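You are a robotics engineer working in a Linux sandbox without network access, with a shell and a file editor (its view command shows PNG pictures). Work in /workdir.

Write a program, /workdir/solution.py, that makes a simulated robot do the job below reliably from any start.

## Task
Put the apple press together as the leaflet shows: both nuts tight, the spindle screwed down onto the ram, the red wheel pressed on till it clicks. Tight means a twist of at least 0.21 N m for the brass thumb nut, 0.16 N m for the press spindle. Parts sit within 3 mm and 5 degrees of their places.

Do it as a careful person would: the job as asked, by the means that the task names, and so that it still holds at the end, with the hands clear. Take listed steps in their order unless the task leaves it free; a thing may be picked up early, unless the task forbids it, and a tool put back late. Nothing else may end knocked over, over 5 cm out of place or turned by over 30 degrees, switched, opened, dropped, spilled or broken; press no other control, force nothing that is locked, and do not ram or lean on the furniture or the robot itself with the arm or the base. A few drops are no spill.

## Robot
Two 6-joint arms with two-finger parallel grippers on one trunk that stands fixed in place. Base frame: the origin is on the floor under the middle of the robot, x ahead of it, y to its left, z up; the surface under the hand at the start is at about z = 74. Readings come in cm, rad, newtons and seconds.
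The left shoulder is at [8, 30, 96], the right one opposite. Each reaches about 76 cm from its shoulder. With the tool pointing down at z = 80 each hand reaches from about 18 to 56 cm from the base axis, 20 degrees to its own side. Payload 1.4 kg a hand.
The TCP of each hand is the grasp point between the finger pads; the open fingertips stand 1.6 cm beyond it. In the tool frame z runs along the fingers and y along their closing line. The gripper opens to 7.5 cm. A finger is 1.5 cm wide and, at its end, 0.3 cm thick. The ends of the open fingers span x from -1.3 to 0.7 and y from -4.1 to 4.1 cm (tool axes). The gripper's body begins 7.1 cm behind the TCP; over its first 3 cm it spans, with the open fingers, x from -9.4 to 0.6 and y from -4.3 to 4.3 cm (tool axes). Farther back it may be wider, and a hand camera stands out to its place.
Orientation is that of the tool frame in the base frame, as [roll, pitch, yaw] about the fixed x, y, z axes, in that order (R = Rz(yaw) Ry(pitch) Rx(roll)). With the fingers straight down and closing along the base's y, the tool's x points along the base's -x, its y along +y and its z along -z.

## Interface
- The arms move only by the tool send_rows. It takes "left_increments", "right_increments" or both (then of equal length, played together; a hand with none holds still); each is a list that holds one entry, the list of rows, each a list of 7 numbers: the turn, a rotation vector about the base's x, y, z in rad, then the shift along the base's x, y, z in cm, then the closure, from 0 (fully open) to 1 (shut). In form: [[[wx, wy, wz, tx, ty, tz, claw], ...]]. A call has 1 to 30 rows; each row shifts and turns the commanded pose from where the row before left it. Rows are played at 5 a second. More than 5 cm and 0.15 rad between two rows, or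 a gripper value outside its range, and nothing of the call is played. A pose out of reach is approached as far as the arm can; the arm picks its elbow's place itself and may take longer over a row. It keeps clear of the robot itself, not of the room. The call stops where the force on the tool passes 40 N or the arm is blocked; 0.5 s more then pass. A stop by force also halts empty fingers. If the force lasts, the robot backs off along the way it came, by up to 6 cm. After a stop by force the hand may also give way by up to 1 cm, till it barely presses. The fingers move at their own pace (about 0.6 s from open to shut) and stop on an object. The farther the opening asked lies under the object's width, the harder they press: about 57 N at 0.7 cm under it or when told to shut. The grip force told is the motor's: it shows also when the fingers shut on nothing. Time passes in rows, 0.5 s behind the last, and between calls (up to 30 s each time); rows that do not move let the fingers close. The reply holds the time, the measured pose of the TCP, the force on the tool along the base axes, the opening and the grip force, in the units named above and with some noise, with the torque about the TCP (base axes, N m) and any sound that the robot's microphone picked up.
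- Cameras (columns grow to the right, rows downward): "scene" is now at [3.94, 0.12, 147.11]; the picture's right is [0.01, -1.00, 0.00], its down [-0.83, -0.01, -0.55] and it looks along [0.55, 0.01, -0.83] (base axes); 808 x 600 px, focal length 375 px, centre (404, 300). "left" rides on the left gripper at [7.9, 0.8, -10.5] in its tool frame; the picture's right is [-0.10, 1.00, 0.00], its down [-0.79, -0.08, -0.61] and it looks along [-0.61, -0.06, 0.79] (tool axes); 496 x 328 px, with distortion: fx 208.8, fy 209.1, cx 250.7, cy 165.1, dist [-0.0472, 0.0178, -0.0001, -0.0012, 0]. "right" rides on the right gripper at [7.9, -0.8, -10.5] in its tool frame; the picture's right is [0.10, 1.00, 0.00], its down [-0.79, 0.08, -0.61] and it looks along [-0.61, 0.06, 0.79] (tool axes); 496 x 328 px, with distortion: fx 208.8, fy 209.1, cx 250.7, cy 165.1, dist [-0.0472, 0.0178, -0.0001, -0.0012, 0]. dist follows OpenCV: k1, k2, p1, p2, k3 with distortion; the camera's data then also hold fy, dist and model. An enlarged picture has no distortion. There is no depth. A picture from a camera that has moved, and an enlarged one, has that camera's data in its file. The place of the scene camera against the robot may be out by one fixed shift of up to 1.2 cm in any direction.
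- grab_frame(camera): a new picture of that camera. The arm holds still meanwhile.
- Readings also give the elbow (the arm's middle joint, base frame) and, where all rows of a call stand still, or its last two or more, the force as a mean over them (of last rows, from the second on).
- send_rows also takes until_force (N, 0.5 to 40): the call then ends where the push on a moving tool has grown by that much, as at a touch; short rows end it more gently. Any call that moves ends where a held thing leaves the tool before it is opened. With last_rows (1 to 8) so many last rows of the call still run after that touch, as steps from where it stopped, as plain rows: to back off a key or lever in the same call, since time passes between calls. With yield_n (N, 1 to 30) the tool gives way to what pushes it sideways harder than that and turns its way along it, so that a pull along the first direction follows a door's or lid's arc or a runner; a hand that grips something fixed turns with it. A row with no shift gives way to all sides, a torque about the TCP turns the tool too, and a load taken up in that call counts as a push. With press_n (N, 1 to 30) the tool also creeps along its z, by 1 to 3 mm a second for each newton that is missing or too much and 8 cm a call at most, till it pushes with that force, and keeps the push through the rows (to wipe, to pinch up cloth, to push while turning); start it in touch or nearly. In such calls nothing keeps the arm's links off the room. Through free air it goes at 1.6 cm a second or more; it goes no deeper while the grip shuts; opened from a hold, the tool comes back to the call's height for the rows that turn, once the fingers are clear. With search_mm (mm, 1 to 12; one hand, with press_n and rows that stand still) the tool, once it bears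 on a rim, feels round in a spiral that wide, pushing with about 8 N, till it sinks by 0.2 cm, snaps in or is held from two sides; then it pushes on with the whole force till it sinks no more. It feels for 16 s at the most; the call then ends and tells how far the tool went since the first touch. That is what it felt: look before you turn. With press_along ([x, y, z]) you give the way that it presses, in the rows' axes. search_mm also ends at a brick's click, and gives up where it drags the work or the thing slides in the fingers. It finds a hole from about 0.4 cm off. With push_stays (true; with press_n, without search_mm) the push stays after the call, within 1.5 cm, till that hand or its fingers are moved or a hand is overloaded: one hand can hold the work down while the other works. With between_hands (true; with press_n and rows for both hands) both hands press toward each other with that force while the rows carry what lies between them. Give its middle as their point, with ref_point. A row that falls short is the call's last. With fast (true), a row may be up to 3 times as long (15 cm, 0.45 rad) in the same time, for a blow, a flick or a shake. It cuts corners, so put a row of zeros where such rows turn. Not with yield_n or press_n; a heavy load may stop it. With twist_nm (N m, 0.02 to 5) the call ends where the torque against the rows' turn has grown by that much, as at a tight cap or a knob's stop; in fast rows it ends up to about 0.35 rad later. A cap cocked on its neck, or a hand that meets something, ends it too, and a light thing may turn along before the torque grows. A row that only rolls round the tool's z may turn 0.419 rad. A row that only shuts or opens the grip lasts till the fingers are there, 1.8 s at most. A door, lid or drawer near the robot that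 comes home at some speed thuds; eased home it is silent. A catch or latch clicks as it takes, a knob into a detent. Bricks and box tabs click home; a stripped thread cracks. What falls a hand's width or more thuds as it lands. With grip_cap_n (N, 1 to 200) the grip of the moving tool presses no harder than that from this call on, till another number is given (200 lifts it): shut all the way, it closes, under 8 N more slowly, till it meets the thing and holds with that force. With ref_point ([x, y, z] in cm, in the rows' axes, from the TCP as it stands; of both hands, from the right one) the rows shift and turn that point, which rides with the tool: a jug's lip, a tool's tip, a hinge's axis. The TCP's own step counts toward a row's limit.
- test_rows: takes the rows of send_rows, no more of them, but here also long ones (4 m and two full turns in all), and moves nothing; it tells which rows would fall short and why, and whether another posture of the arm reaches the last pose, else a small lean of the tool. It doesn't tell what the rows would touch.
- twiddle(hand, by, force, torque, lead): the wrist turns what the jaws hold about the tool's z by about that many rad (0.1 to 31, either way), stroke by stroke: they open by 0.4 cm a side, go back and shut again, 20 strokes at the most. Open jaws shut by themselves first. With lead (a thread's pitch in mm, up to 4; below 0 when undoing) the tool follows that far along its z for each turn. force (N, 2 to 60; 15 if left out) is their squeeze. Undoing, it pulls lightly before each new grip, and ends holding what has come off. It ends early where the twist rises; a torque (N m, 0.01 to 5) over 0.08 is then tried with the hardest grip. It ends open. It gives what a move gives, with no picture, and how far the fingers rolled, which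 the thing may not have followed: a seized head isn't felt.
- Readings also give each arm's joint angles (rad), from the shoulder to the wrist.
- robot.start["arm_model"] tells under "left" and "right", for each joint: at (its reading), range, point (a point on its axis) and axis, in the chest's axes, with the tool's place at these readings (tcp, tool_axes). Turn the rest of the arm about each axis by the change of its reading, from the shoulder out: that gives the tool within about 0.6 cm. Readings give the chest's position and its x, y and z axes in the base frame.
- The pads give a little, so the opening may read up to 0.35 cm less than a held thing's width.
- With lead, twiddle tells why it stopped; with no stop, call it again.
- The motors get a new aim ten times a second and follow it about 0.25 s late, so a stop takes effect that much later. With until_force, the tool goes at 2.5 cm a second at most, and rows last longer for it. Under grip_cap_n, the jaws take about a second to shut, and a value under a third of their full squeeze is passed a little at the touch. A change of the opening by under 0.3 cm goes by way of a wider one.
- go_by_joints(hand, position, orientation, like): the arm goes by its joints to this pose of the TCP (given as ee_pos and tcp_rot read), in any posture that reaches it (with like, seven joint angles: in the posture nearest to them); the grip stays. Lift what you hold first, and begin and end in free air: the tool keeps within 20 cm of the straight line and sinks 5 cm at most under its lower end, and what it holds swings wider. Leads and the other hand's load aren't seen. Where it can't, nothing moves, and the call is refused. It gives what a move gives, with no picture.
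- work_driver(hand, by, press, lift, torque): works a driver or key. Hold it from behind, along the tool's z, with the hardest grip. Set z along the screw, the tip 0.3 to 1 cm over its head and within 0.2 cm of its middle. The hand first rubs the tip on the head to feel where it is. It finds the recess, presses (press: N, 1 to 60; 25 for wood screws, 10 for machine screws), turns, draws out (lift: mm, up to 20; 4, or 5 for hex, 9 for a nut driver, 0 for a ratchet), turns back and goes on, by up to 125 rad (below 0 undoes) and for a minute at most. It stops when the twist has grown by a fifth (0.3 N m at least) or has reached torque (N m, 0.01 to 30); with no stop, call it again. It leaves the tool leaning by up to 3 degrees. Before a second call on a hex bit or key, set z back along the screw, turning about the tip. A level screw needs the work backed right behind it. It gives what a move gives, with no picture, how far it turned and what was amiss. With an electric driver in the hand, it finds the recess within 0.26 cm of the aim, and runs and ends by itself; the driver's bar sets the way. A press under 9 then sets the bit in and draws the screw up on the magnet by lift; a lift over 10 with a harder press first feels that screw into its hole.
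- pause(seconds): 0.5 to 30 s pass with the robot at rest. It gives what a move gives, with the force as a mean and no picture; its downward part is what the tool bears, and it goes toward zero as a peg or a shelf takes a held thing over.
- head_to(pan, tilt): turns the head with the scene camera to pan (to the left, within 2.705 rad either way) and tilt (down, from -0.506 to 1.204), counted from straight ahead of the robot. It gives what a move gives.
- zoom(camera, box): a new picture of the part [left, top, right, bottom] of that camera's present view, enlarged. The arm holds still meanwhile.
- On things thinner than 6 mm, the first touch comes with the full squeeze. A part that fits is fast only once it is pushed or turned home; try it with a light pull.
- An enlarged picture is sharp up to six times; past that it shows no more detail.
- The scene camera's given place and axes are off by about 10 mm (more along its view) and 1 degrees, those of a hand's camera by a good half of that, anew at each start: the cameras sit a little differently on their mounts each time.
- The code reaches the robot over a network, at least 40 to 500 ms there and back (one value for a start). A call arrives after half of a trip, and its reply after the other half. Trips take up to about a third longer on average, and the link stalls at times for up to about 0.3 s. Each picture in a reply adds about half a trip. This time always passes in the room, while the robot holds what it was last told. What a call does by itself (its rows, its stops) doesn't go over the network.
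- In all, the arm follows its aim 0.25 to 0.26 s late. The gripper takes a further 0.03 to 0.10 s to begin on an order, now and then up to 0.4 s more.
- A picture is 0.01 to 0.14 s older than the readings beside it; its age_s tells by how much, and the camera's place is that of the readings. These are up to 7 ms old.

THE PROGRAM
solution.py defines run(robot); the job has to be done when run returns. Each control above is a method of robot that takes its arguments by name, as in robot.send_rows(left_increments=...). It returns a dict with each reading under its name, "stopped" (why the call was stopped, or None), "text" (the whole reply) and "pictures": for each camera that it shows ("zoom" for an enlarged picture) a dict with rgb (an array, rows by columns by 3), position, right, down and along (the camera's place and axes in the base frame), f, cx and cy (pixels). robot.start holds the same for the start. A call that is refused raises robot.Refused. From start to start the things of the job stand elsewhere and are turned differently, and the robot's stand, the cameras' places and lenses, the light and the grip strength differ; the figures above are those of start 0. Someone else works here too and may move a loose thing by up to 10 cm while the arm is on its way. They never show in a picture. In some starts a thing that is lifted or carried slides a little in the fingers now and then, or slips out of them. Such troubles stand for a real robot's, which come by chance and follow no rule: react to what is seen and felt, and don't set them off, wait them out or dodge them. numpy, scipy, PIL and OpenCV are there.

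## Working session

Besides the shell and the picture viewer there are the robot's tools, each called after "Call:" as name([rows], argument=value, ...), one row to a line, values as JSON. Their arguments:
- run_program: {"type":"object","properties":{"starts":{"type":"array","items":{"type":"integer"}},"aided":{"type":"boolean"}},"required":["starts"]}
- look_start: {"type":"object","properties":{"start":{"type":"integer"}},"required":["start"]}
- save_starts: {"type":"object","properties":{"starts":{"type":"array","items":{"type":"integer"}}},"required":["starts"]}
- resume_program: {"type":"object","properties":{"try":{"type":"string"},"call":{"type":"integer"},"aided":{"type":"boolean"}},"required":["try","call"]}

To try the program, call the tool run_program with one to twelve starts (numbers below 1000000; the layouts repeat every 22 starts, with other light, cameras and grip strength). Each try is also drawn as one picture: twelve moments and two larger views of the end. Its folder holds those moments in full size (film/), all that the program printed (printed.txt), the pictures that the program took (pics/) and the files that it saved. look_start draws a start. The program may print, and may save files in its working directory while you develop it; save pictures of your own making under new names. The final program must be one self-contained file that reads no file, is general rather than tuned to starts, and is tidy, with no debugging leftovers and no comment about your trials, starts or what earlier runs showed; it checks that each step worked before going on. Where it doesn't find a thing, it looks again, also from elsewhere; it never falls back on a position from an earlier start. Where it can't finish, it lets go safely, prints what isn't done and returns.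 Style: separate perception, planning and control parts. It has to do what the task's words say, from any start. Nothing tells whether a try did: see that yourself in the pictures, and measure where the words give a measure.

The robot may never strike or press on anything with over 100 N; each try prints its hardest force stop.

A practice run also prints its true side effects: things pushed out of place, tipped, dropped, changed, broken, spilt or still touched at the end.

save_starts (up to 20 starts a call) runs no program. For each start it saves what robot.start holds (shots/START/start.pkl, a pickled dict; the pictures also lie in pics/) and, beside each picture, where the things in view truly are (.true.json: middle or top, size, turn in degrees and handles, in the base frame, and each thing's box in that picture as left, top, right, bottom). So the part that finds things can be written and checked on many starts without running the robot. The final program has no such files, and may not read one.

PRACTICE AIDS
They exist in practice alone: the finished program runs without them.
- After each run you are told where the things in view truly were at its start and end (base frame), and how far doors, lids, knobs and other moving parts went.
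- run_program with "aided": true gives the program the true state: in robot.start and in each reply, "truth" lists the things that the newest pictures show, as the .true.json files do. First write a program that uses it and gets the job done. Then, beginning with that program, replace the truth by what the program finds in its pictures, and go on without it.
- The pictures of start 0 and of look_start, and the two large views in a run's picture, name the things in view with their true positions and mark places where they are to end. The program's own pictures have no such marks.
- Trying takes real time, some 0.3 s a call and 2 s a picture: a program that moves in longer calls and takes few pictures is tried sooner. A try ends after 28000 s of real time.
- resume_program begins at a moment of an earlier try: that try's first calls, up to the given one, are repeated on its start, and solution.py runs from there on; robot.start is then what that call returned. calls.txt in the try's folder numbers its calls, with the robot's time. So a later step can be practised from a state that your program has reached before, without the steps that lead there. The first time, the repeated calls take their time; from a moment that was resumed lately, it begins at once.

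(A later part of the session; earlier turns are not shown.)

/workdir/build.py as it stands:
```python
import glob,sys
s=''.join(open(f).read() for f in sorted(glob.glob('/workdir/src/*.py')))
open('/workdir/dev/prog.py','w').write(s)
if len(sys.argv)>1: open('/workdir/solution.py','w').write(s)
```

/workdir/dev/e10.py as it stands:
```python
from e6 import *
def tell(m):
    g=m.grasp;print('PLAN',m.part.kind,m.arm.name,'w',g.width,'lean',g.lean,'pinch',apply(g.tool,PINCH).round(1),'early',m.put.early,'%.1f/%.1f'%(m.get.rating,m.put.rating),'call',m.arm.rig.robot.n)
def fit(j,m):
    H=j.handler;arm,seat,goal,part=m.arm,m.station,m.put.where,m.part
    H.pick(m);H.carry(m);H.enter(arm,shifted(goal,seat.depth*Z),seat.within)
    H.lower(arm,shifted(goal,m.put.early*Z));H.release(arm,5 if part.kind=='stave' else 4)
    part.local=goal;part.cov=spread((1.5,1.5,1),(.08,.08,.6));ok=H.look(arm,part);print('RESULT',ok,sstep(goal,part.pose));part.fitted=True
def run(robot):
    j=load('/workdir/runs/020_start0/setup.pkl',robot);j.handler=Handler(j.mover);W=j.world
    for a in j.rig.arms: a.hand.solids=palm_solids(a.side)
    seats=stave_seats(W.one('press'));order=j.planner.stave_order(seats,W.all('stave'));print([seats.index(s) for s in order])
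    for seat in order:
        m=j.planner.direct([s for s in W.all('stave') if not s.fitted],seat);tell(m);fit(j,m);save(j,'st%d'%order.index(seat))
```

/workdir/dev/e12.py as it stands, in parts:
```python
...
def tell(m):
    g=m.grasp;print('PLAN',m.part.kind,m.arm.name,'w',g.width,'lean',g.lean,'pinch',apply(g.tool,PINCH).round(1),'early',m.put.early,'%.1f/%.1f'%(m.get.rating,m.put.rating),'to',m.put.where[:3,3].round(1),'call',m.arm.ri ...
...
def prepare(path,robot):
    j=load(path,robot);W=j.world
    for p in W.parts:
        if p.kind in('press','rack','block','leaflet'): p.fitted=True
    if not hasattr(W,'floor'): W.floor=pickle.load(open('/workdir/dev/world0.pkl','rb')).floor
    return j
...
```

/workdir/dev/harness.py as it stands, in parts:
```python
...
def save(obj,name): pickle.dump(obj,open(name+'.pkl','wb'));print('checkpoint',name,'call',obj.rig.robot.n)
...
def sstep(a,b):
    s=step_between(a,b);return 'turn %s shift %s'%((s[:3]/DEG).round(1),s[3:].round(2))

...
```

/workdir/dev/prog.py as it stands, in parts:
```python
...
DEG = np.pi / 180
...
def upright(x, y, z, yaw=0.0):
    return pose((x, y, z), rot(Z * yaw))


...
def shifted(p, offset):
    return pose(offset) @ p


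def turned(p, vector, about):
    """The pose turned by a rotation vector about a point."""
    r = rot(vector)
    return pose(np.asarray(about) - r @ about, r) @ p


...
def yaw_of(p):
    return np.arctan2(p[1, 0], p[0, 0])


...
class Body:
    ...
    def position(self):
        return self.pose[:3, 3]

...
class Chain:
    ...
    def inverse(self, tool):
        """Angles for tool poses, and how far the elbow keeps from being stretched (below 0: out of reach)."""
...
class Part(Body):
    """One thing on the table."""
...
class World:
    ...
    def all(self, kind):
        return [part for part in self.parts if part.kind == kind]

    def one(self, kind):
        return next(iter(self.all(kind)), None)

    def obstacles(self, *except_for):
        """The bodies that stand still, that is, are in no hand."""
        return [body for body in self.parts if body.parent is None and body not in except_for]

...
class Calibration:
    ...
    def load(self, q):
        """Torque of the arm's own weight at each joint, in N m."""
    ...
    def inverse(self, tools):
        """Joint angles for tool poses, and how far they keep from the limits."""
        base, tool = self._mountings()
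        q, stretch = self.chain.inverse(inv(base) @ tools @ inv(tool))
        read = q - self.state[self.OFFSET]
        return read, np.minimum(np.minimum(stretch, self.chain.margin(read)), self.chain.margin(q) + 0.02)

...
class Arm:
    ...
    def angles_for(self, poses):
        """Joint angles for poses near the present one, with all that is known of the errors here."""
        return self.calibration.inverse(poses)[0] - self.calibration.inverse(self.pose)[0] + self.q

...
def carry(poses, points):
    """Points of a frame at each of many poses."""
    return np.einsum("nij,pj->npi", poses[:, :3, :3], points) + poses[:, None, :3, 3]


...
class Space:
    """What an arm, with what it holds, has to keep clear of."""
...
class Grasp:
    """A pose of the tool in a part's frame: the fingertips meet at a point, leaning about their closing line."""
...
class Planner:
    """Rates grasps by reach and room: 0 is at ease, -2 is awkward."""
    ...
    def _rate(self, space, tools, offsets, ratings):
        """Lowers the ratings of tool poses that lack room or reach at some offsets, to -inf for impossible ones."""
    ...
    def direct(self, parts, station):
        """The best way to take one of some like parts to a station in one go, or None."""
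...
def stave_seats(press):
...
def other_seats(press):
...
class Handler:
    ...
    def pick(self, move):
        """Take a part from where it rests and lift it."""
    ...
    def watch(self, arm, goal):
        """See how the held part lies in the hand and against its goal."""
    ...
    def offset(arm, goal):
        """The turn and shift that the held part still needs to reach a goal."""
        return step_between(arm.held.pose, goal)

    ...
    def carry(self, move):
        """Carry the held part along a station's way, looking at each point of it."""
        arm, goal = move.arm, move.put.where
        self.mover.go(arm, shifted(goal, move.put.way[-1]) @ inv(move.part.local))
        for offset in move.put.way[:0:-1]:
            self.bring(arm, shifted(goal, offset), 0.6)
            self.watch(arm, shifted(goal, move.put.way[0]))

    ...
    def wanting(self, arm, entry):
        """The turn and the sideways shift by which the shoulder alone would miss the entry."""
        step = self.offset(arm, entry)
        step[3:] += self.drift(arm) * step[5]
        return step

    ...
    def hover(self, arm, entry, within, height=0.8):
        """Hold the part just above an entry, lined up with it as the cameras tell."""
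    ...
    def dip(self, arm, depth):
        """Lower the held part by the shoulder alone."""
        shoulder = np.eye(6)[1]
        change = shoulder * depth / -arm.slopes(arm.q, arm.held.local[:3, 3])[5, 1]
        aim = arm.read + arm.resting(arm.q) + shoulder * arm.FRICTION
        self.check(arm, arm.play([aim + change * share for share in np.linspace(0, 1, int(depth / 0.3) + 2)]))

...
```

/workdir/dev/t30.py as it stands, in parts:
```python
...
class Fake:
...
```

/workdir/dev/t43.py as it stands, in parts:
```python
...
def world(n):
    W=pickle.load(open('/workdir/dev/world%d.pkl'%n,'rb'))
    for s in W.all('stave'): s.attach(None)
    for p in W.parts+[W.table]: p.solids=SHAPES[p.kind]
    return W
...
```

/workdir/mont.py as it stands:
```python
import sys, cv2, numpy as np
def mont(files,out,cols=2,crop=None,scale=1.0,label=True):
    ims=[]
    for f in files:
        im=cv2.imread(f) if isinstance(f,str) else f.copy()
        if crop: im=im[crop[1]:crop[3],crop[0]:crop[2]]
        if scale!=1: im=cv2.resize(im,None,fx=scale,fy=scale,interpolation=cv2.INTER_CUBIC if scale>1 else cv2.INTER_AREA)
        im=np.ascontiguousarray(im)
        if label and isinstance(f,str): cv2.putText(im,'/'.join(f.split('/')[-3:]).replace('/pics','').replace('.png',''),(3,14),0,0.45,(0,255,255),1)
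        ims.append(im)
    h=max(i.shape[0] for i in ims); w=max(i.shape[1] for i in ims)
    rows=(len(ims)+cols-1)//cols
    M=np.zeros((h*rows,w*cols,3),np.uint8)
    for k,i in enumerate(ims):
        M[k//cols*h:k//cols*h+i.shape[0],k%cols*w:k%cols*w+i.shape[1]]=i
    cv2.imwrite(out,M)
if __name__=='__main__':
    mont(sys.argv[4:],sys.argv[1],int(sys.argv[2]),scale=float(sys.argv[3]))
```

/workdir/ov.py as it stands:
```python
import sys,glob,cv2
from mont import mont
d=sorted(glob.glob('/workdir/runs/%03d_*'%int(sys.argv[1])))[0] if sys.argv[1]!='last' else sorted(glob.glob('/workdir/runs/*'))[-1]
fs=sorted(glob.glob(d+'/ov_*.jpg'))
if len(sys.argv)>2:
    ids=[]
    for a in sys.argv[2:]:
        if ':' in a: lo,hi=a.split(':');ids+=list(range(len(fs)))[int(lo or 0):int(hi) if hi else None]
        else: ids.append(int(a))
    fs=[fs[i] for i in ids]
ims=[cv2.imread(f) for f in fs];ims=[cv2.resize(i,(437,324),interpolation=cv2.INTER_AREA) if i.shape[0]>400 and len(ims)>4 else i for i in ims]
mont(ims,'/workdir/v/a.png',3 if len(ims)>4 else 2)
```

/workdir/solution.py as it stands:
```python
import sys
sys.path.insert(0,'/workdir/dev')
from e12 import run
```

View /workdir/v/a.png

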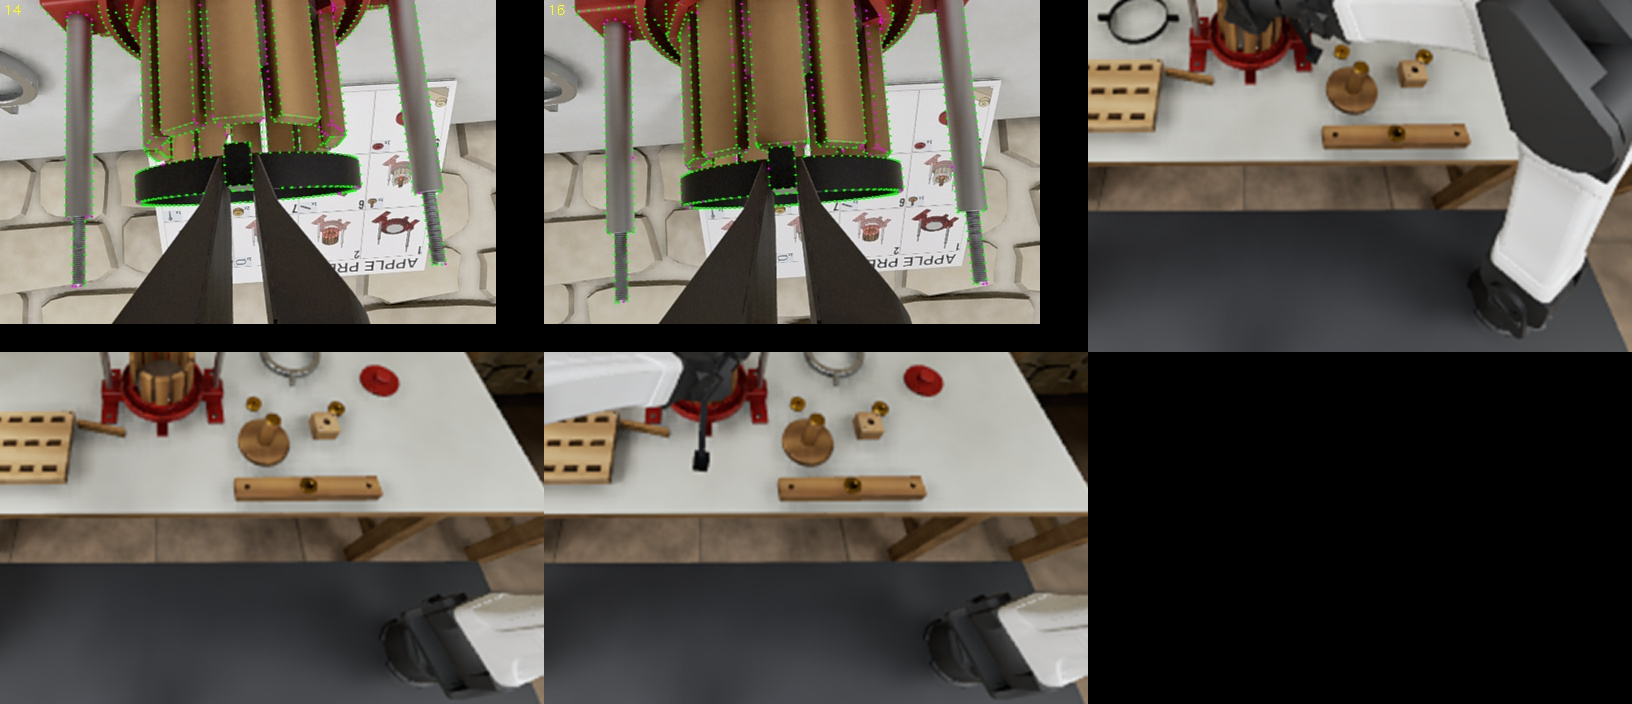

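```bash
cd /workdir; cat runs/031_start0/log.txt | cut -c1-200 | head -75; ls runs/031_start0/film; cat dev/e11.py
```

```text
PLAN stave left w 1.0 lean -30 pinch [0.  0.  8.2] early 0 -0.1/-0.3 call 291
 fix 0 l ok rack 0.91/118 stave 1.00/214 | hand turn [0.2 0.  0.1] shift [0.04 0.04 0.01] | turn [ 0.   0.  -1.4] shift [0.03 0.03 0.  ] 0.2s
 fix 2 l ok press 0.88/1454 stave 0.92/223 | hand turn [ 0.2 -0.2  0.2] shift [-0.02 -0.02 -0.04] | turn [-0.2 -0.  -0.5] shift [0.13 0.01 0.29] 0.5s
 fix 4 l ok press 0.81/1453 stave 0.90/213 | hand turn [-0.   0.1  0.1] shift [-0.05 -0.02 -0.03] | turn [ 0.1  0.3 -0.6] shift [ 0.03 -0.04 -0.03] 0.5s
 fix 6 l ok press 0.83/1533 stave 0.95/227 | hand turn [-0.1 -0.1  0. ] shift [0.04 0.01 0.05] | turn [-0.2 -0.1 -0.6] shift [-0.01 -0.03  0.01] 0.5s
   before dip [0.03 0.05] [ 0.23  0.3  -0.34] h 0.95
   after dip [0.07 0.   1.34] [-1.01 -1.37 -0.4 ]
   lowered [0.01 0.   0.07] [-0.07 -0.02 -0.11]
 fix 8 l ok press 0.82/1616 stave 0.93/215 | hand turn [ 0.  0. -0.] shift [ 0.02 -0.04 -0.06] | turn [ 0.1 -0.1  0.5] shift [ 0.   -0.02 -0.02] 0.4s
RESULT True turn [ 0.1 -0.1  0.5] shift [ 0.   -0.02 -0.02]
checkpoint st7 call 317
PLAN stave left w 1.0 lean -40 pinch [0.  0.  8.2] early 0 -0.2/-0.3 call 317
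 fix 10 l ok rack 0.94/264 stave 1.00/231 | hand turn [-0.  -0.1 -0. ] shift [ 0.12 -0.1   0.05] | turn [ 0.   0.  -0.1] shift [ 0.03 -0.    0.  ] 0.2s
 fix 12 l ok press 0.88/1636 stave 0.87/174 | hand turn [ 0.2 -0.2  0.1] shift [ 0.03  0.02 -0.05] | turn [-0.   0.4  0.2] shift [ 0.02  0.04 -0.01] 0.4s
 fix 14 l ok press 0.86/1527 stave 0.96/183 | hand turn [0.  0.1 0. ] shift [-0.12 -0.06  0.04] | turn [ 0.1 -0.1 -0.1] shift [-0.   -0.02  0.01] 0.5s
 fix 16 l ok press 0.87/1621 stave 0.92/176 | hand turn [-0.   0.   0.1] shift [ 0.06  0.05 -0.05] | turn [ 0.1  0.  -0.2] shift [ 0.01 -0.04 -0.01] 0.4s
 fix 18 l ok press 0.87/1646 stave 0.86/164 | hand turn [-0.  0.  0.] shift [0.03 0.02 0.01] | turn [ 0.1  0.  -0.3] shift [ 0.01 -0.04 -0.  ] 0.5s
   before dip [-0.02 -0.03] [-0.23 -0.39 -0.2 ] h 0.91
   after dip [ 0.09 -0.11  1.36] [-1.34 -2.4  -0.09]
   lowered [ 0.02 -0.04  0.1 ] [-0.16 -0.32 -0.1 ]
 fix 20 l ok press 0.85/1617 stave 0.94/188 | hand turn [ 0.  -0.2 -0. ] shift [ 0.05 -0.02 -0.03] | turn [-0.2  0.2 -0. ] shift [-0.03 -0.01 -0.02] 0.5s
RESULT True turn [-0.2  0.2 -0. ] shift [-0.03 -0.01 -0.02]
checkpoint st6 call 344
PLAN stave right w 1.0 lean -60 pinch [0.  0.  8.2] early 0 -0.0/-0.2 call 344
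 fix 22 r ok rack 0.99/288 stave 1.00/223 | hand turn [ 0.1 -0.   0. ] shift [-0.08  0.16 -0.05] | turn [ 0.   0.  -0.6] shift [0.03 0.04 0.  ] 0.2s
 fix 24 r ok press 0.89/298 stave 0.89/73 | hand turn [ 0.1 -0.1  0.1] shift [ 0.09  0.03 -0.06] | turn [-0.4  1.  -0.2] shift [-0.07 -0.03 -0.22] 0.3s
 fix 26 r ok press 0.90/154 stave 0.91/79 | hand turn [-0.  -0.1  0.3] shift [ 0.12 -0.08 -0.09] | turn [-0.4 -0.2 -0.1] shift [-0.03 -0.02  0.03] 0.4s
 fix 28 r ok press 0.86/189 stave 0.86/84 | hand turn [0.  0.1 0.3] shift [ 0.02  0.02 -0.05] | turn [-0.  -0.5  0.1] shift [-0.08  0.01  0.1 ] 0.4s
 fix 30 r ok press 0.85/202 stave 0.89/87 | hand turn [0.  0.  0.1] shift [0.01 0.03 0.02] | turn [ 0.2 -0.1  0.2] shift [-0.04  0.01  0.04] 0.3s
   before dip [-0.06 -0.02] [ 0.61 -0.08  0.13] h 0.32
   after dip [0.01 0.07 1.17] [ 1.41 -0.75  0.17]
   lowered [-0.07 -0.03  0.1 ] [ 0.48  0.08 -0.01]
 fix 32 r ok press 0.93/286 stave 0.91/102 | hand turn [-0.   0.   0.2] shift [ 0.04 -0.01 -0.1 ] | turn [ 0.1  0.1 -0.1] shift [ 0.03  0.03 -0.11] 0.3s
RESULT True turn [ 0.1  0.1 -0.1] shift [ 0.03  0.03 -0.11]
checkpoint st3 call 377
PLAN stave left w 1.0 lean -30 pinch [0.  0.  8.2] early 0 -0.1/-0.3 call 377
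 fix 34 l ok rack 0.96/236 stave 1.00/222 | hand turn [ 0.   0.1 -0. ] shift [ 0.02 -0.03 -0.01] | turn [ 0.  0. -1.] shift [ 0.04 -0.02  0.  ] 0.2s
 fix 36 l ok press 0.87/999 stave 0.97/242 | hand turn [-0.1 -0.   0.1] shift [ 0.06 -0.01  0.01] | turn [-0.1 -0.4 -0.7] shift [0.07 0.01 0.  ] 0.4s
 fix 38 l ok press 0.83/1141 stave 0.94/222 | hand turn [-0.1 -0.1 -0. ] shift [-0.02 -0.05  0.03] | turn [-0.3  0.2 -0.8] shift [0.01 0.04 0.  ] 0.5s
 fix 40 l ok press 0.85/1249 stave 0.89/210 | hand turn [0.1 0.  0.1] shift [ 0.04  0.08 -0.02] | turn [-0.2 -0.2 -0.7] shift [ 0.    0.04 -0.05] 0.4s
 fix 42 l ok press 0.87/1274 stave 0.90/211 | hand turn [-0.   0.1 -0.1] shift [-0.04 -0.06 -0.05] | turn [-0.2 -0.  -0.7] shift [-0.01  0.02  0.03] 0.5s
   before dip [-0.03  0.02] [0.25 0.03 0.15] h 0.67
   after dip [ 0.1  -0.05  1.51] [-0.91 -1.75  0.01]
   lowered [-0.03 -0.05 -0.  ] [ 0.    0.06 -0.05]
 fix 44 l ok press 0.85/1438 stave 0.89/217 | hand turn [-0.  -0.  -0.1] shift [ 0.03 -0.06 -0.01] | turn [ 0.2 -0.1 -0. ] shift [-0.12  0.04  0.11] 0.5s
RESULT True turn [ 0.2 -0.1 -0. ] shift [-0.12  0.04  0.11]
checkpoint st4 call 408
PLAN stave right w 1.0 lean -60 pinch [0.  0.  9.4] early 1.2 -0.2/-0.6 call 408
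 fix 46 r ok rack 0.99/154 stave 0.99/231 | hand turn [ 0.   0.  -0.1] shift [-0.06  0.05 -0.  ] | turn [ 0.   0.  -0.2] shift [0.03 0.06 0.  ] 0.1s
 fix 48 r ok press 0.89/1157 stave 0.97/256 | hand turn [-0.1  0.1 -0. ] shift [-0.02 -0.14 -0.07] | turn [-0.6  0.  -0.3] shift [ 0.03 -0.01 -0.11] 0.4s
 fix 50 r ok press 0.88/1034 stave 0.93/230 | hand turn [-0.1  0.1 -0.1] shift [ 0.   -0.   -0.04] | turn [-0.6  0.  -0.1] shift [ 0.03 -0.   -0.06] 0.4s
 fix 52 r ok press 0.88/1050 stave 0.98/179 | hand turn [-0.1  0.1 -0. ] shift [-0.02  0.02 -0.04] | turn [-0.7 -0.1 -0.2] shift [-0.01 -0.02  0.03] 0.5s
   before dip [-0.02  0.03] [ 0.37 -0.01 -0.18] h 0.64
   after dip [0.06 0.05 1.15] [ 1.17 -1.33 -0.21]
   lowered [ 0.01 -0.    0.56] [ 0.15 -0.1  -0.05]
 fix 54 r ok press 0.86/1133 stave 0.95/206 | hand turn [-0.1  0.1 -0. ] shift [ 0.02 -0.07  0.  ] | turn [ 0.  -0.   0.8] shift [ 0.    0.01 -0.04] 0.4s
RESULT True turn [ 0.  -0.   0.8] shift [ 0.    0.01 -0.04]
checkpoint st5 call 434
no plan black hoop
00_370s.png
01_395s.png
02_444s.png
03_468s.png
04_494s.png
05_521s.png
06_585s.png
07_622s.png
08_655s.png
09_690s.png
10_767s.png
11_780s.png
from e10 import *
def run(robot):
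    j=load('/workdir/runs/030_start0/st8.pkl',robot);W=j.world;H=j.handler
    seats=stave_seats(W.one('press'))
    for k in (7,6,3,4,5):
        m=j.planner.direct([s for s in W.all('stave') if not s.fitted],seats[k]);tell(m);fit(j,m);save(j,'st%d'%k)
    for seat in other_seats(W.one('press')):
        m=j.planner.direct([s for s in W.all(seat.kind) if not s.fitted],seat)
        if m is None: print('no plan',seat.kind);break
        tell(m);fit(j,m);save(j,seat.kind[:5])
        if seat.kind=='beam': break
```

View /workdir/runs/031_start0/film.png

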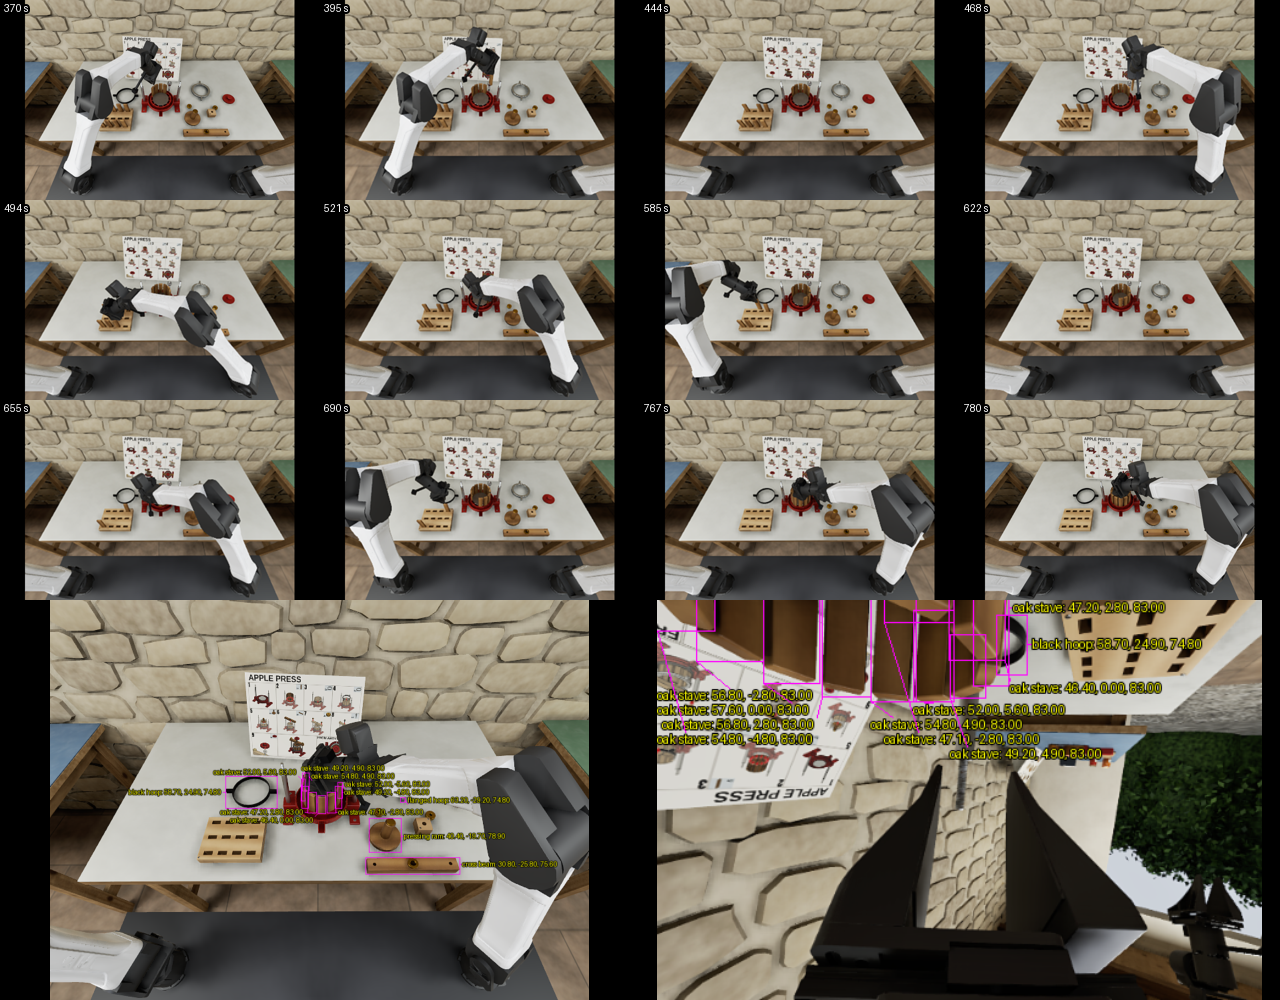

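```bash
cd /workdir; cat dev/t43.py; cat > dev/t50.py <<'E'
from t43 import *
for n in map(int,sys.argv[1:]):
    W=world(n);rig=Rig(Fake(n));P=Planner(rig,W);pr=W.one('press')
    seats=stave_seats(pr)+other_seats(pr)
    parts=[Part(s.kind,s.where) for s in seats]
    print('==',n,pr.position[:2].round(1),(yaw_of(pr.pose)/DEG).round())
    for k in (16,17,18):
        s=seats[k];obs=[p for p in W.parts if p.fitted]+parts[:k]
        for arm in rig.arms:
            row=[]
            for lean in range(-70,-9,10):
                g=Grasp((0,0,1.15 if s.kind=='nut' else 8.0),0,lean,3.11)
                yaws=np.arange(0,360,4)*DEG
                tools=np.array([s.where@upright(0,0,0,y)@g.tool for y in yaws])
                r=P._rate(Space(arm,obs,5.1),tools,[0*Z,2*Z],np.zeros(len(tools)))
                qs,m=arm.calibration.inverse(tools)
                ok=np.isfinite(r)&(m>0.08)
                best=0;c=0
                for o in list(ok)*2:
                    c=c+1 if o else 0;best=max(best,c)
                row.append('%d:%3d'%(lean,best*4))
            print(' ',s.kind,k,arm.name[0],' '.join(row))
E
cd dev; python3 t50.py 0 1 2 3 4 5 6 7
```

```text
from t30 import *
def world(n):
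    W=pickle.load(open('/workdir/dev/world%d.pkl'%n,'rb'))
    for s in W.all('stave'): s.attach(None)
    for p in W.parts+[W.table]: p.solids=SHAPES[p.kind]
    return W
def gs(g): return 'w%.1f/%d@%s'%(g.width,g.lean,','.join('%.1f'%v for v in apply(g.tool,PINCH)))
if __name__=='__main__':
  for n in map(int,sys.argv[1:]):
    W=world(n);rig=Rig(Fake(n));P=Planner(rig,W);pr=W.one('press');t=time.time()
    print('==',n,pr.position[:2].round(0),round(yaw_of(pr.pose)/DEG))
    for s,seat in zip(W.all('stave'),stave_seats(pr)): s.local=seat.where;s.fitted=True
    for seat in other_seats(pr):
        ps=[p for p in W.all(seat.kind) if not p.fitted]
        if not ps: print(seat.kind,'missing');continue
        p=ps[0];out=[]
        for arm in rig.arms:
            put=P.choices(arm,p,seat);get=P.choices(arm,p,source_of(p))
            b=max(put,key=lambda g:put[g].rating+g.merit,default=None);c=max(get,key=lambda g:get[g].rating+g.merit,default=None)
            out.append('%s put %d %s get %d %s'%(arm.name[0],len(put),'%s %.1f'%(gs(b),put[b].rating) if b else '-',len(get),'%.1f'%get[c].rating if c else '-'))
        m=P.direct(ps,seat)
        print('%-12s'%seat.kind,p.position[:2].round(0),round(yaw_of(p.pose)/DEG),' | '.join(out),'=>',(m.arm.name[0],round(m.rating,1)) if m else None)
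        p=m.part if m else p
        p.local=seat.where;p.fitted=True
== 0 [52.3 -0.2] 0.0
  nut 16 l -70: 88 -60: 80 -50: 68 -40:  0 -30:  0 -20:  0 -10:  0
  nut 16 r -70:148 -60:148 -50:148 -40:140 -30:124 -20: 44 -10:  0
  nut 17 l -70:148 -60:148 -50:144 -40:140 -30:120 -20: 32 -10:  0
  nut 17 r -70: 88 -60: 80 -50: 72 -40:  0 -30:  0 -20:  0 -10:  0
  spindle 18 l -70:104 -60:124 -50:112 -40: 80 -30:  0 -20:  0 -10:  0
  spindle 18 r -70:108 -60:128 -50:112 -40: 84 -30:  0 -20:  0 -10:  0
== 1 [58.2  5.3] 0.0
  nut 16 l -70: 92 -60: 84 -50: 52 -40:  0 -30:  0 -20:  0 -10:  0
  nut 16 r -70:132 -60:120 -50:104 -40: 68 -30:  0 -20:  0 -10:  0
  nut 17 l -70:140 -60:136 -50:128 -40:108 -30: 60 -20:  0 -10:  0
  nut 17 r -70: 64 -60:  0 -50:  0 -40:  0 -30:  0 -20:  0 -10:  0
  spindle 18 l -70:108 -60:116 -50: 92 -40: 44 -30:  0 -20:  0 -10:  0
  spindle 18 r -70: 92 -60: 84 -50: 36 -40:  0 -30:  0 -20:  0 -10:  0
== 2 [ 56.3 -14.1] 2.0
  nut 16 l -70:  0 -60:  0 -50:  0 -40:  0 -30:  0 -20:  0 -10:  0
  nut 16 r -70:144 -60:144 -50:144 -40:136 -30:112 -20:  0 -10:  0
  nut 17 l -70:120 -60:112 -50: 88 -40: 24 -30:  0 -20:  0 -10:  0
  nut 17 r -70:112 -60:108 -50:108 -40: 84 -30:  0 -20:  0 -10:  0
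  spindle 18 l -70: 68 -60: 44 -50:  0 -40:  0 -30:  0 -20:  0 -10:  0
  spindle 18 r -70:128 -60:136 -50:128 -40:104 -30: 52 -20:  0 -10:  0
== 3 [52.1 -9.8] 0.0
  nut 16 l -70: 64 -60: 40 -50:  0 -40:  0 -30:  0 -20:  0 -10:  0
  nut 16 r -70:152 -60:152 -50:152 -40:152 -30:144 -20:124 -10:  0
  nut 17 l -70:136 -60:136 -50:124 -40:104 -30: 48 -20:  0 -10:  0
  nut 17 r -70:108 -60:104 -50:116 -40: 92 -30:  0 -20:  0 -10:  0
  spindle 18 l -70: 88 -60: 96 -50: 64 -40:  0 -30:  0 -20:  0 -10:  0
  spindle 18 r -70:120 -60:144 -50:136 -40:128 -30: 96 -20:  0 -10:  0
== 4 [51.2  0.3] -0.0
  nut 16 l -70: 92 -60: 84 -50: 80 -40:  0 -30:  0 -20:  0 -10:  0
  nut 16 r -70:148 -60:152 -50:148 -40:144 -30:128 -20: 80 -10:  0
  nut 17 l -70:148 -60:148 -50:148 -40:140 -30:132 -20: 84 -10:  0
  nut 17 r -70: 88 -60: 80 -50: 76 -40:  0 -30:  0 -20:  0 -10:  0
  spindle 18 l -70:108 -60:128 -50:116 -40: 92 -30:  0 -20:  0 -10:  0
  spindle 18 r -70:104 -60:132 -50:116 -40: 92 -30:  0 -20:  0 -10:  0
== 5 [ 46.5 -10.3] 1.0
  nut 16 l -70: 68 -60: 56 -50:  0 -40:  0 -30:  0 -20:  0 -10:  0
  nut 16 r -70:152 -60:160 -50:160 -40:168 -30:168 -20:176 -10:184
  nut 17 l -70:148 -60:148 -50:144 -40:140 -30:124 -20: 44 -10:  0
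  nut 17 r -70:108 -60:108 -50:144 -40:136 -30:112 -20:  0 -10:  0
  spindle 18 l -70: 92 -60:116 -50:100 -40: 56 -30:  0 -20:  0 -10:  0
  spindle 18 r -70:120 -60:148 -50:148 -40:148 -30:140 -20:116 -10:  0
== 6 [51.3 -6. ] 0.0
  nut 16 l -70: 76 -60: 64 -50:  4 -40:  0 -30:  0 -20:  0 -10:  0
  nut 16 r -70:152 -60:152 -50:152 -40:152 -30:144 -20:120 -10:  0
  nut 17 l -70:144 -60:144 -50:140 -40:128 -30:100 -20:  0 -10:  0
  nut 17 r -70:100 -60: 96 -50:108 -40: 76 -30:  0 -20:  0 -10:  0
  spindle 18 l -70: 96 -60:116 -50: 92 -40: 44 -30:  0 -20:  0 -10:  0
  spindle 18 r -70:116 -60:144 -50:136 -40:120 -30: 80 -20:  0 -10:  0
== 7 [51.4  0.1] 0.0
  nut 16 l -70: 88 -60: 80 -50: 76 -40:  0 -30:  0 -20:  0 -10:  0
  nut 16 r -70:148 -60:148 -50:148 -40:140 -30:128 -20: 76 -10:  0
  nut 17 l -70:148 -60:148 -50:148 -40:144 -30:128 -20: 84 -10:  0
  nut 17 r -70: 88 -60: 80 -50: 76 -40:  0 -30:  0 -20:  0 -10:  0
  spindle 18 l -70:108 -60:132 -50:116 -40: 92 -30:  0 -20:  0 -10:  0
  spindle 18 r -70:108 -60:128 -50:116 -40: 92 -30:  0 -20:  0 -10:  0
```

```bash
cd /workdir; cat > dev/e13.py <<'E'
from e12 import *
def truth(j,name):
    t=j.rig.robot.last.get('truth')
    if t is None: return None
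    items=t if isinstance(t,list) else t.get('things',t)
    return [x for x in items if name in str(x)]
def sweep(j,arm,where,grasp,obstacles,room=2.0):
    yaws=-np.arange(0,720,4)*DEG
    tools=np.array([where@upright(0,0,0,y)@grasp.tool for y in yaws[:90]])
    r=j.planner._rate(Space(arm,obstacles,grasp.width+room),tools,[0*Z,2*Z],np.zeros(90))
    ok=np.tile(np.isfinite(r)&(arm.calibration.inverse(tools)[1]>0.1),2)
    best=(0,0);c=0
    for k,o in enumerate(ok):
        c=c+1 if o else 0
        if c>best[0]: best=(c,k)
    return yaws[best[1]-best[0]+1],yaws[best[1]]
def arc(arm,tool,axis,angle,drop=0,step=6*DEG):
    n=int(abs(angle)/step)+1
    return arm.angles_for(np.array([shifted(turned(tool,Z*angle*k/n,axis),-Z*drop*k/n) for k in range(1,n+1)]))
def run(robot):
    j=prepare('/workdir/runs/032_start0/c580.pkl',robot);W=j.world;P=j.planner;H=j.handler
    seat=other_seats(W.one('press'))[4]
    m=P.direct(W.all('nut'),seat);tell(m);arm=m.arm
    a,b=sweep(j,arm,seat.where,m.grasp,W.obstacles(m.part));print('sweep',a/DEG,b/DEG,'put yaw',yaw_of(m.put.where)/DEG)
    m.put.where=seat.where@upright(0,0,0,a-10*DEG)
    H.pick(m);H.carry(m);entry=shifted(m.put.where,seat.depth*Z)
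    H.hover(arm,entry,0.06);print('before dip',H.wanting(arm,entry)[3:5],H.offset(arm,entry))
    j.m=m;j.ab=a,b;save(j,'hover')
    H.dip(arm,1.2-H.offset(arm,entry)[5]);print('after dip',sstep(m.part.pose,entry),j.rig.text)
    H.watch(arm,entry);print('seen',sstep(m.part.pose,entry));print(j.rig.robot.last.keys());print(j.rig.robot.last.get('truth'))
    save(j,'dip')
E
sed -i 's/from e12 import run/from e13 import run/' solution.py; cat solution.py; python3 build.py
```

```text
import sys
sys.path.insert(0,'/workdir/dev')
from e13 import run
```

Call:
resume_program(try="032_start0", call=580, aided=true)

```text
start 0: the program crashed; ended at 1060 s after 11 calls; force stops 0; side effects: press nut1 is still touched; picture: runs/033_start0/film.png
truly, at the start (base frame, cm): oak stave middle [34.3, 33.3, 79.6], turned -90.0 degrees; oak stave middle [34.3, 29.1, 79.6], turned -90.0 degrees; oak stave middle [34.3, 24.9, 79.6], turned -90.0 degrees; oak stave middle [34.3, 20.7, 79.6], turned -90.0 degrees; oak stave middle [39.5, 33.3, 79.6], turned -90.0 degrees; oak stave middle [39.5, 29.1, 79.6], turned -90.0 degrees; oak stave middle [39.5, 24.9, 79.6], turned -90.0 degrees; oak stave middle [39.5, 20.7, 79.6], turned -90.0 degrees; oak stave middle [44.7, 33.3, 79.6], turned -90.0 degrees; oak stave middle [44.7, 29.1, 79.6], turned -90.0 degrees; oak stave middle [44.7, 24.9, 79.6], turned -90.0 degrees; oak stave middle [44.7, 20.7, 79.6], turned -90.0 degrees; black hoop middle [58.7, 24.9, 74.8], turned 89.0 degrees; flanged hoop middle [63.2, -29.2, 74.8], turned 173.0 degrees; pressing ram middle [40.4, -19.7, 78.9], turned 99.0 degrees; cross beam middle [30.8, -25.8, 75.6], turned -90.0 degrees
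truly, at the end (base frame, cm): oak stave middle [47.2, 2.8, 83.0], turned -120.0 degrees; oak stave middle [52.0, 5.6, 83.0], turned 180.0 degrees; oak stave middle [49.2, -4.8, 83.0], turned 150.0 degrees; oak stave middle [52.0, -5.6, 83.0], turned -180.0 degrees; oak stave middle [56.8, -2.8, 83.0], turned -120.0 degrees; oak stave middle [54.8, 4.9, 83.0], turned -30.0 degrees; oak stave middle [56.9, 2.8, 83.0], turned -60.0 degrees; oak stave middle [47.2, -2.8, 83.0], turned 120.0 degrees; oak stave middle [54.8, -4.8, 83.0], turned -150.0 degrees; oak stave middle [46.4, 0.0, 83.0], turned -90.0 degrees; oak stave middle [43.5, 12.2, 75.2], turned 175.0 degrees; black hoop middle [52.2, 0.0, 80.8], turned 0.0 degrees; flanged hoop middle [52.1, 0.1, 87.4], turned 180.0 degrees; pressing ram middle [52.2, 0.1, 84.9], turned 111.0 degrees; cross beam middle [52.1, -0.1, 93.1], turned -90.0 degrees; brass thumb nut middle [49.1, -19.0, 78.7], turned 92.0 degrees
Traceback (most recent call last):
  File "/workdir/dev/e13.py", line 26, in run
    H.pick(m);H.carry(m);entry=shifted(m.put.where,seat.depth*Z)
              ~~~~~~~^^^
  File "/workdir/dev/prog.py", line 2116, in carry
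    self.mover.go(arm, shifted(goal, move.put.way[-1]) @ inv(move.part.local))
    ~~~~~~~~~~~~~^^^^^^^^^^^^^^^^^^^^^^^^^^^^^^^^^^^^^^^^^^^^^^^^^^^^^^^^^^^^^
  File "/workdir/dev/prog.py", line 1949, in go
    raise Setback(f"out of reach for the {arm.name} arm")
prog.Setback: out of reach for the right arm
```

```bash
cd /workdir; sed -i '/m.put.where=seat.where@upright/d' dev/e13.py; cat runs/033_start0/log.txt | cut -c1-200
```

```text
PLAN nut right w 3.11 lean -22 pinch [0.  0.  1.2] early 0.0 -0.2/-0.4 to [ 52.2 -10.9  94.1] call 580
sweep -196.0 -300.0 put yaw 108.00161839997705
 fix 0 r ok press 0.85/516 nut 0.98/187 | hand turn [-0.1 -0.  -0. ] shift [-0.01 -0.05  0.04] | turn [ 0.  0. -0.] shift [ 0.   -0.01 -0.  ] 0.3s
 fix 2 r ok press 0.84/516 nut 1.00/204 | hand turn [-0.1  0.   0. ] shift [-0.   -0.    0.01] | turn [ 0.  0. -0.] shift [ 0.   -0.01 -0.  ] 0.3s
```

Call:
resume_program(try="032_start0", call=580, aided=true)

```text
start 0: the program ran to its end; ended at 1077 s after 21 calls; force stops 0; side effects: press nut1 is still touched; picture: runs/034_start0/film.png
truly, at the start (base frame, cm): oak stave middle [34.3, 33.3, 79.6], turned -90.0 degrees; oak stave middle [34.3, 29.1, 79.6], turned -90.0 degrees; oak stave middle [34.3, 24.9, 79.6], turned -90.0 degrees; oak stave middle [34.3, 20.7, 79.6], turned -90.0 degrees; oak stave middle [39.5, 33.3, 79.6], turned -90.0 degrees; oak stave middle [39.5, 29.1, 79.6], turned -90.0 degrees; oak stave middle [39.5, 24.9, 79.6], turned -90.0 degrees; oak stave middle [39.5, 20.7, 79.6], turned -90.0 degrees; oak stave middle [44.7, 33.3, 79.6], turned -90.0 degrees; oak stave middle [44.7, 29.1, 79.6], turned -90.0 degrees; oak stave middle [44.7, 24.9, 79.6], turned -90.0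 degrees; oak stave middle [44.7, 20.7, 79.6], turned -90.0 degrees; black hoop middle [58.7, 24.9, 74.8], turned 89.0 degrees; flanged hoop middle [63.2, -29.2, 74.8], turned 173.0 degrees; pressing ram middle [40.4, -19.7, 78.9], turned 99.0 degrees; cross beam middle [30.8, -25.8, 75.6], turned -90.0 degrees
truly, at the end (base frame, cm): oak stave middle [47.2, 2.8, 83.0], turned -120.0 degrees; oak stave middle [52.0, 5.6, 83.0], turned 180.0 degrees; oak stave middle [49.2, -4.8, 83.0], turned 150.0 degrees; oak stave middle [52.0, -5.6, 83.0], turned -180.0 degrees; oak stave middle [56.8, -2.8, 83.0], turned -120.0 degrees; oak stave middle [57.6, 0.0, 83.0], turned -90.0 degrees; oak stave middle [54.8, 4.9, 83.0], turned -30.0 degrees; oak stave middle [56.9, 2.8, 83.0], turned -60.0 degrees; oak stave middle [47.2, -2.8, 83.0], turned 120.0 degrees; oak stave middle [54.8, -4.8, 83.0], turned -150.0 degrees; oak stave middle [46.4, 0.0, 83.0], turned -90.0 degrees; oak stave middle [43.5, 12.2, 75.2], turned 175.0 degrees; black hoop middle [52.2, 0.0, 80.8], turned 0.0 degrees; flanged hoop middle [52.1, 0.1, 87.4], turned 180.0 degrees; pressing ram middle [52.2, 0.1, 84.9], turned 111.0 degrees; cross beam middle [52.1, -0.1, 93.1], turned -90.0 degrees
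```

```bash
cd /workdir; cat runs/034_start0/log.txt | cut -c1-1500; python3 ov.py 34 4:
```

```text
PLAN nut right w 3.11 lean -22 pinch [0.  0.  1.2] early 0.0 -0.2/-0.4 to [ 52.2 -10.9  94.1] call 580
sweep -196.0 -300.0 put yaw 108.00161839997705
 fix 0 r ok press 0.85/513 nut 0.98/180 | hand turn [-0.1 -0.  -0. ] shift [ 0.   -0.06  0.05] | turn [-0.  0. -0.] shift [-0.   -0.01 -0.  ] 0.3s
 fix 2 r ok press 0.84/512 nut 0.99/200 | hand turn [-0.1  0.   0. ] shift [ 0.01 -0.02 -0.  ] | turn [ 0.  0. -0.] shift [ 0.   -0.01 -0.  ] 0.3s
   reach 0 turn [-0.4  0.5  0. ] shift [-0.17  0.06 -0.3 ] lead [ 0.4  0.9 -0.1  0.4 -0.5 -0.2] F [-6.3 -3.1 -3.2] w 2.98
 fix 4 r ok press 0.91/82 nut 0.93/168 | hand turn [-0.   0.  -0.2] shift [-0.07  0.   -0.01] | turn [-0.2  2.8  0.1] shift [-0.02 -0.02 -0.28] 0.3s
   reach 1 turn [-0.1 -0.2 -0.2] shift [-0.08  0.03 -0.  ] lead [ 0.3 -1.2  1.2 -0.8 -0.6 -0.1] F [9.3 3.4 3. ] w 2.98
 fix 6 r ok press 0.96/122 nut 0.89/155 | hand turn [-0. -0. -0.] shift [0.03 0.06 0.02] | turn [-0.3  0.1  0.1] shift [ 0.01 -0.03 -0.02] 0.4s
before dip [-0.05 -0.  ] [-0.   -0.   -0.   -0.05  0.   -0.83]
checkpoint hover call 598
after dip turn [ 0.6 -2.1 -0.2] shift [0.02 0.03 0.64] time_s: 1075.8
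left_ee_pos: [15.17, 63.53, 112.82]
left_tcp_rot: [3.142, 0.641, -1.836]
left_ft_force: [0.3, 1.8, 2.7]
left_wrist_torque: [0.04, -0.02, -0.04]
left_width: 5.98
left_gripper_force: 0.0
left_joint angles: [-1.304, -0.003, 0.0, 1.304, 1.201, 1.573, 0.002]
left_elbow: [6.48, 31.9, 122.38]
right_ee_pos: [51.74, -10.25, 97.28]
right_tcp_rot: [3.119, 0.44, -2.878]
right_ft_force: [-1.9, -0.2, 1.7]
right_wrist_torque: [0.06, 0.18, 0.01]
right_width: 2.98
right_gripper_force: 57.7
right_joint angles: [0.408, 0.686, 0.0, 0.948, 1.07, 1.609, 0.131]
right_elbow: [23.21, -22.58, 116.4]
right joints allow a turn about the tool's z of: [1.92, -2.269]
chest position: [-0.02, -0.01, 96.0]
chest axes: [[1.0, 0.0, 0.0], [0.0, 1.0, 0.0], [0.0, 0.0, 1.0]]
head pan, tilt: [-0.002, 0.949]
 fix 8 r ok press 0.88/141 nut 0.92/158 | hand turn [-0.2  0.   0. ] shift [-0.02  0.04  0.04] | turn [-0.2  0.2  0.1] shift [-0.01 -0.02  0.02] 0.4s
seen turn [ 0.9 -2.3 -0.2] shift [ 0.03 -0.02  0.61]
dict_keys(['stopped', 'text', '6.00 times; it has an f, cx and cy of its own', 'truth', 'pictures'])
[{'name': 'oak stave', 'centre': [47.2, 2.8, 83.0], 'size': [2.4, 1.0, 10.0], 'yaw': -120.0, 'tilt': 0, 'foot_top_z': [78.0, 88.0]}, {'name': 'oak stave', 'centre': [52.0, 5.6, 83.0], 'size': [2.4, 1.0, 10.0], 'yaw': 180.0, 'tilt': 0, 'foot_top_z': [78.0, 88.0]}, {'name': 'oak stave', 'centre': [49.2, -4.8, 83.0], 'size': [2.4, 1.0, 10.0], 'yaw': 150.0, 'tilt': 0, 'foot_top_z': [78.0, 88.0]}, {'name': 'oak stave', 'centre': [52.0, -5.6, 83.0], 'size': [2.4, 1.0, 10.0], 'yaw': -180.0, 'tilt': 0, 'foot_top_z': [78.0, 88.0]}, {'name': 'oak stave', 'centre': [56.8, -2.8, 83.0], 'size': [2.4, 1.0, 10.0], 'yaw': -120.0, 'tilt': 0, 'foot_top_z': [78.0, 88.0]}, {'name': 'oak stave', 'centre': [57.6, 0.0, 83.0], 'size':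 [2.4, 1.0, 10.0], 'yaw': -90.0, 'tilt': 0, 'foot_top_z': [78.0, 88.0]}, {'name': 'oak stave', 'centre': [54.8, 4.9, 83.0], 'size': [2.4, 1.0, 10.0], 'yaw': -30.0, 'tilt': 0, 'foot_top_z': [78.0, 88.0]}, {'name': 'oak stave', 'centre': [56.9, 2.8, 83.0], 'size': [2.4, 1.0, 10.0], 'yaw': -60.0, 'tilt': 0, 'foot_top_z': [78.0, 88.0]}, {'name': 'oak stave', 'centre': [47.2, -2.8, 83.0], 'size': [2.4, 1.0, 10.0], 'yaw': 120.0, 'tilt': 0, 'foot_top_z': [78.0, 88.0]}, {'name': 'oak stave', 'centre': [54.8, -4.8, 83.0], 'size': [2.4, 1.0, 10.0], 'yaw': -150.0, 'tilt': 0, 'foot_top_z': [78.0, 88.0]}, {'name': 'oak stave', 'centre': [46.4, 0.0, 83.0], 'size': [2.4, 1.0, 10.0], 'yaw': -90.0, 'tilt': 0, 'foot_top_z': [78.0, 88.0]}, {'name': 'oak stave', 'centre': [43.5, 12.2, 75.2
checkpoint dip call 601
```

View /workdir/v/a.png

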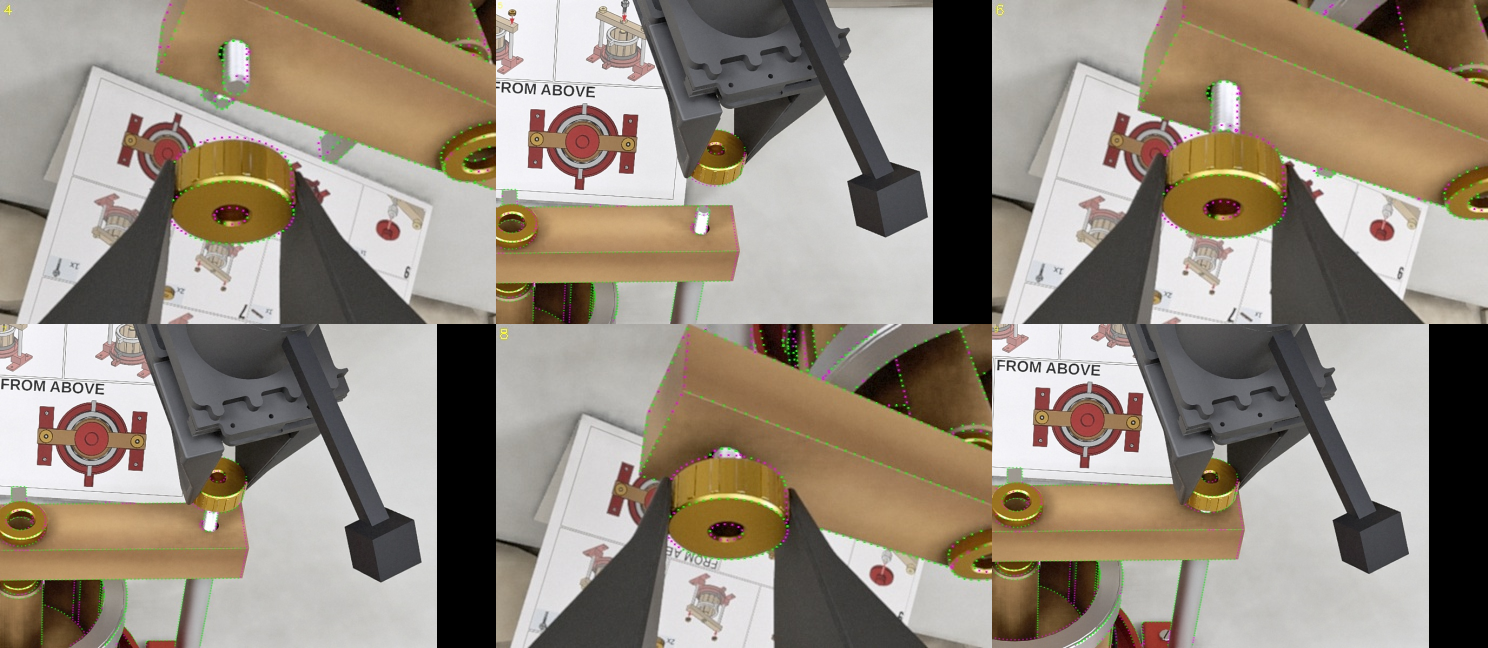

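```bash
cd /workdir; ls runs/034_start0/pics; grep -o "{'name': 'brass[^}]*}" runs/034_start0/log.txt; python3 - <<'E'
import cv2,glob
from mont import mont
fs=sorted(glob.glob('/workdir/runs/034_start0/pics/*.png'))
ims=[]
for f in fs[-10:]:
    i=cv2.imread(f)
    if i.shape[0]<400: ims.append(cv2.resize(i,None,fx=1.6,fy=1.6,interpolation=cv2.INTER_CUBIC))
mont(ims[:4],'/workdir/v/a.png',2)
E
python3 - <<'E'
import json
d=json.load(open('/workdir/shots/0/pics/'+[f for f in __import__('os').listdir('/workdir/shots/0/pics') if 'scene' in f and 'true' in f][0]))
for t in (d if isinstance(d,list) else d.get('things',d)):
    if 'stave' not in str(t): print(t)
E
```

```text
641_zoom.json
641_zoom.png
645_zoom.json
645_zoom.png
646_zoom.json
646_zoom.png
648_zoom.json
648_zoom.png
649_zoom.json
649_zoom.png
655_zoom.json
655_zoom.png
656_zoom.json
656_zoom.png
658_zoom.json
658_zoom.png
659_zoom.json
659_zoom.png
661_zoom.json
661_zoom.png
662_zoom.json
662_zoom.png
{'name': 'black hoop', 'centre': [58.7, 24.9, 74.8], 'size': [18.0, 13.3, 1.6], 'yaw': 89.0, 'tilt': 0, 'foot_top_z': [74.0, 75.6], 'box': [275, 246, 344, 294]}
{'name': 'flanged hoop', 'centre': [63.2, -29.2, 74.8], 'size': [18.0, 13.3, 1.6], 'yaw': 173.0, 'tilt': 0, 'foot_top_z': [74.0, 75.6], 'box': [503, 227, 550, 288]}
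{'name': 'pressing ram', 'centre': [40.4, -19.7, 78.9], 'size': [9.8, 9.8, 9.8], 'yaw': 99.0, 'tilt': 0, 'foot_top_z': [74.0, 83.8], 'box': [480, 312, 529, 362]}
{'name': 'cross beam', 'centre': [30.8, -25.8, 75.6], 'size': [25.6, 3.6, 3.2], 'yaw': -90.0, 'tilt': 0, 'foot_top_z': [74.0, 77.2], 'box': [475, 371, 616, 394]}
```

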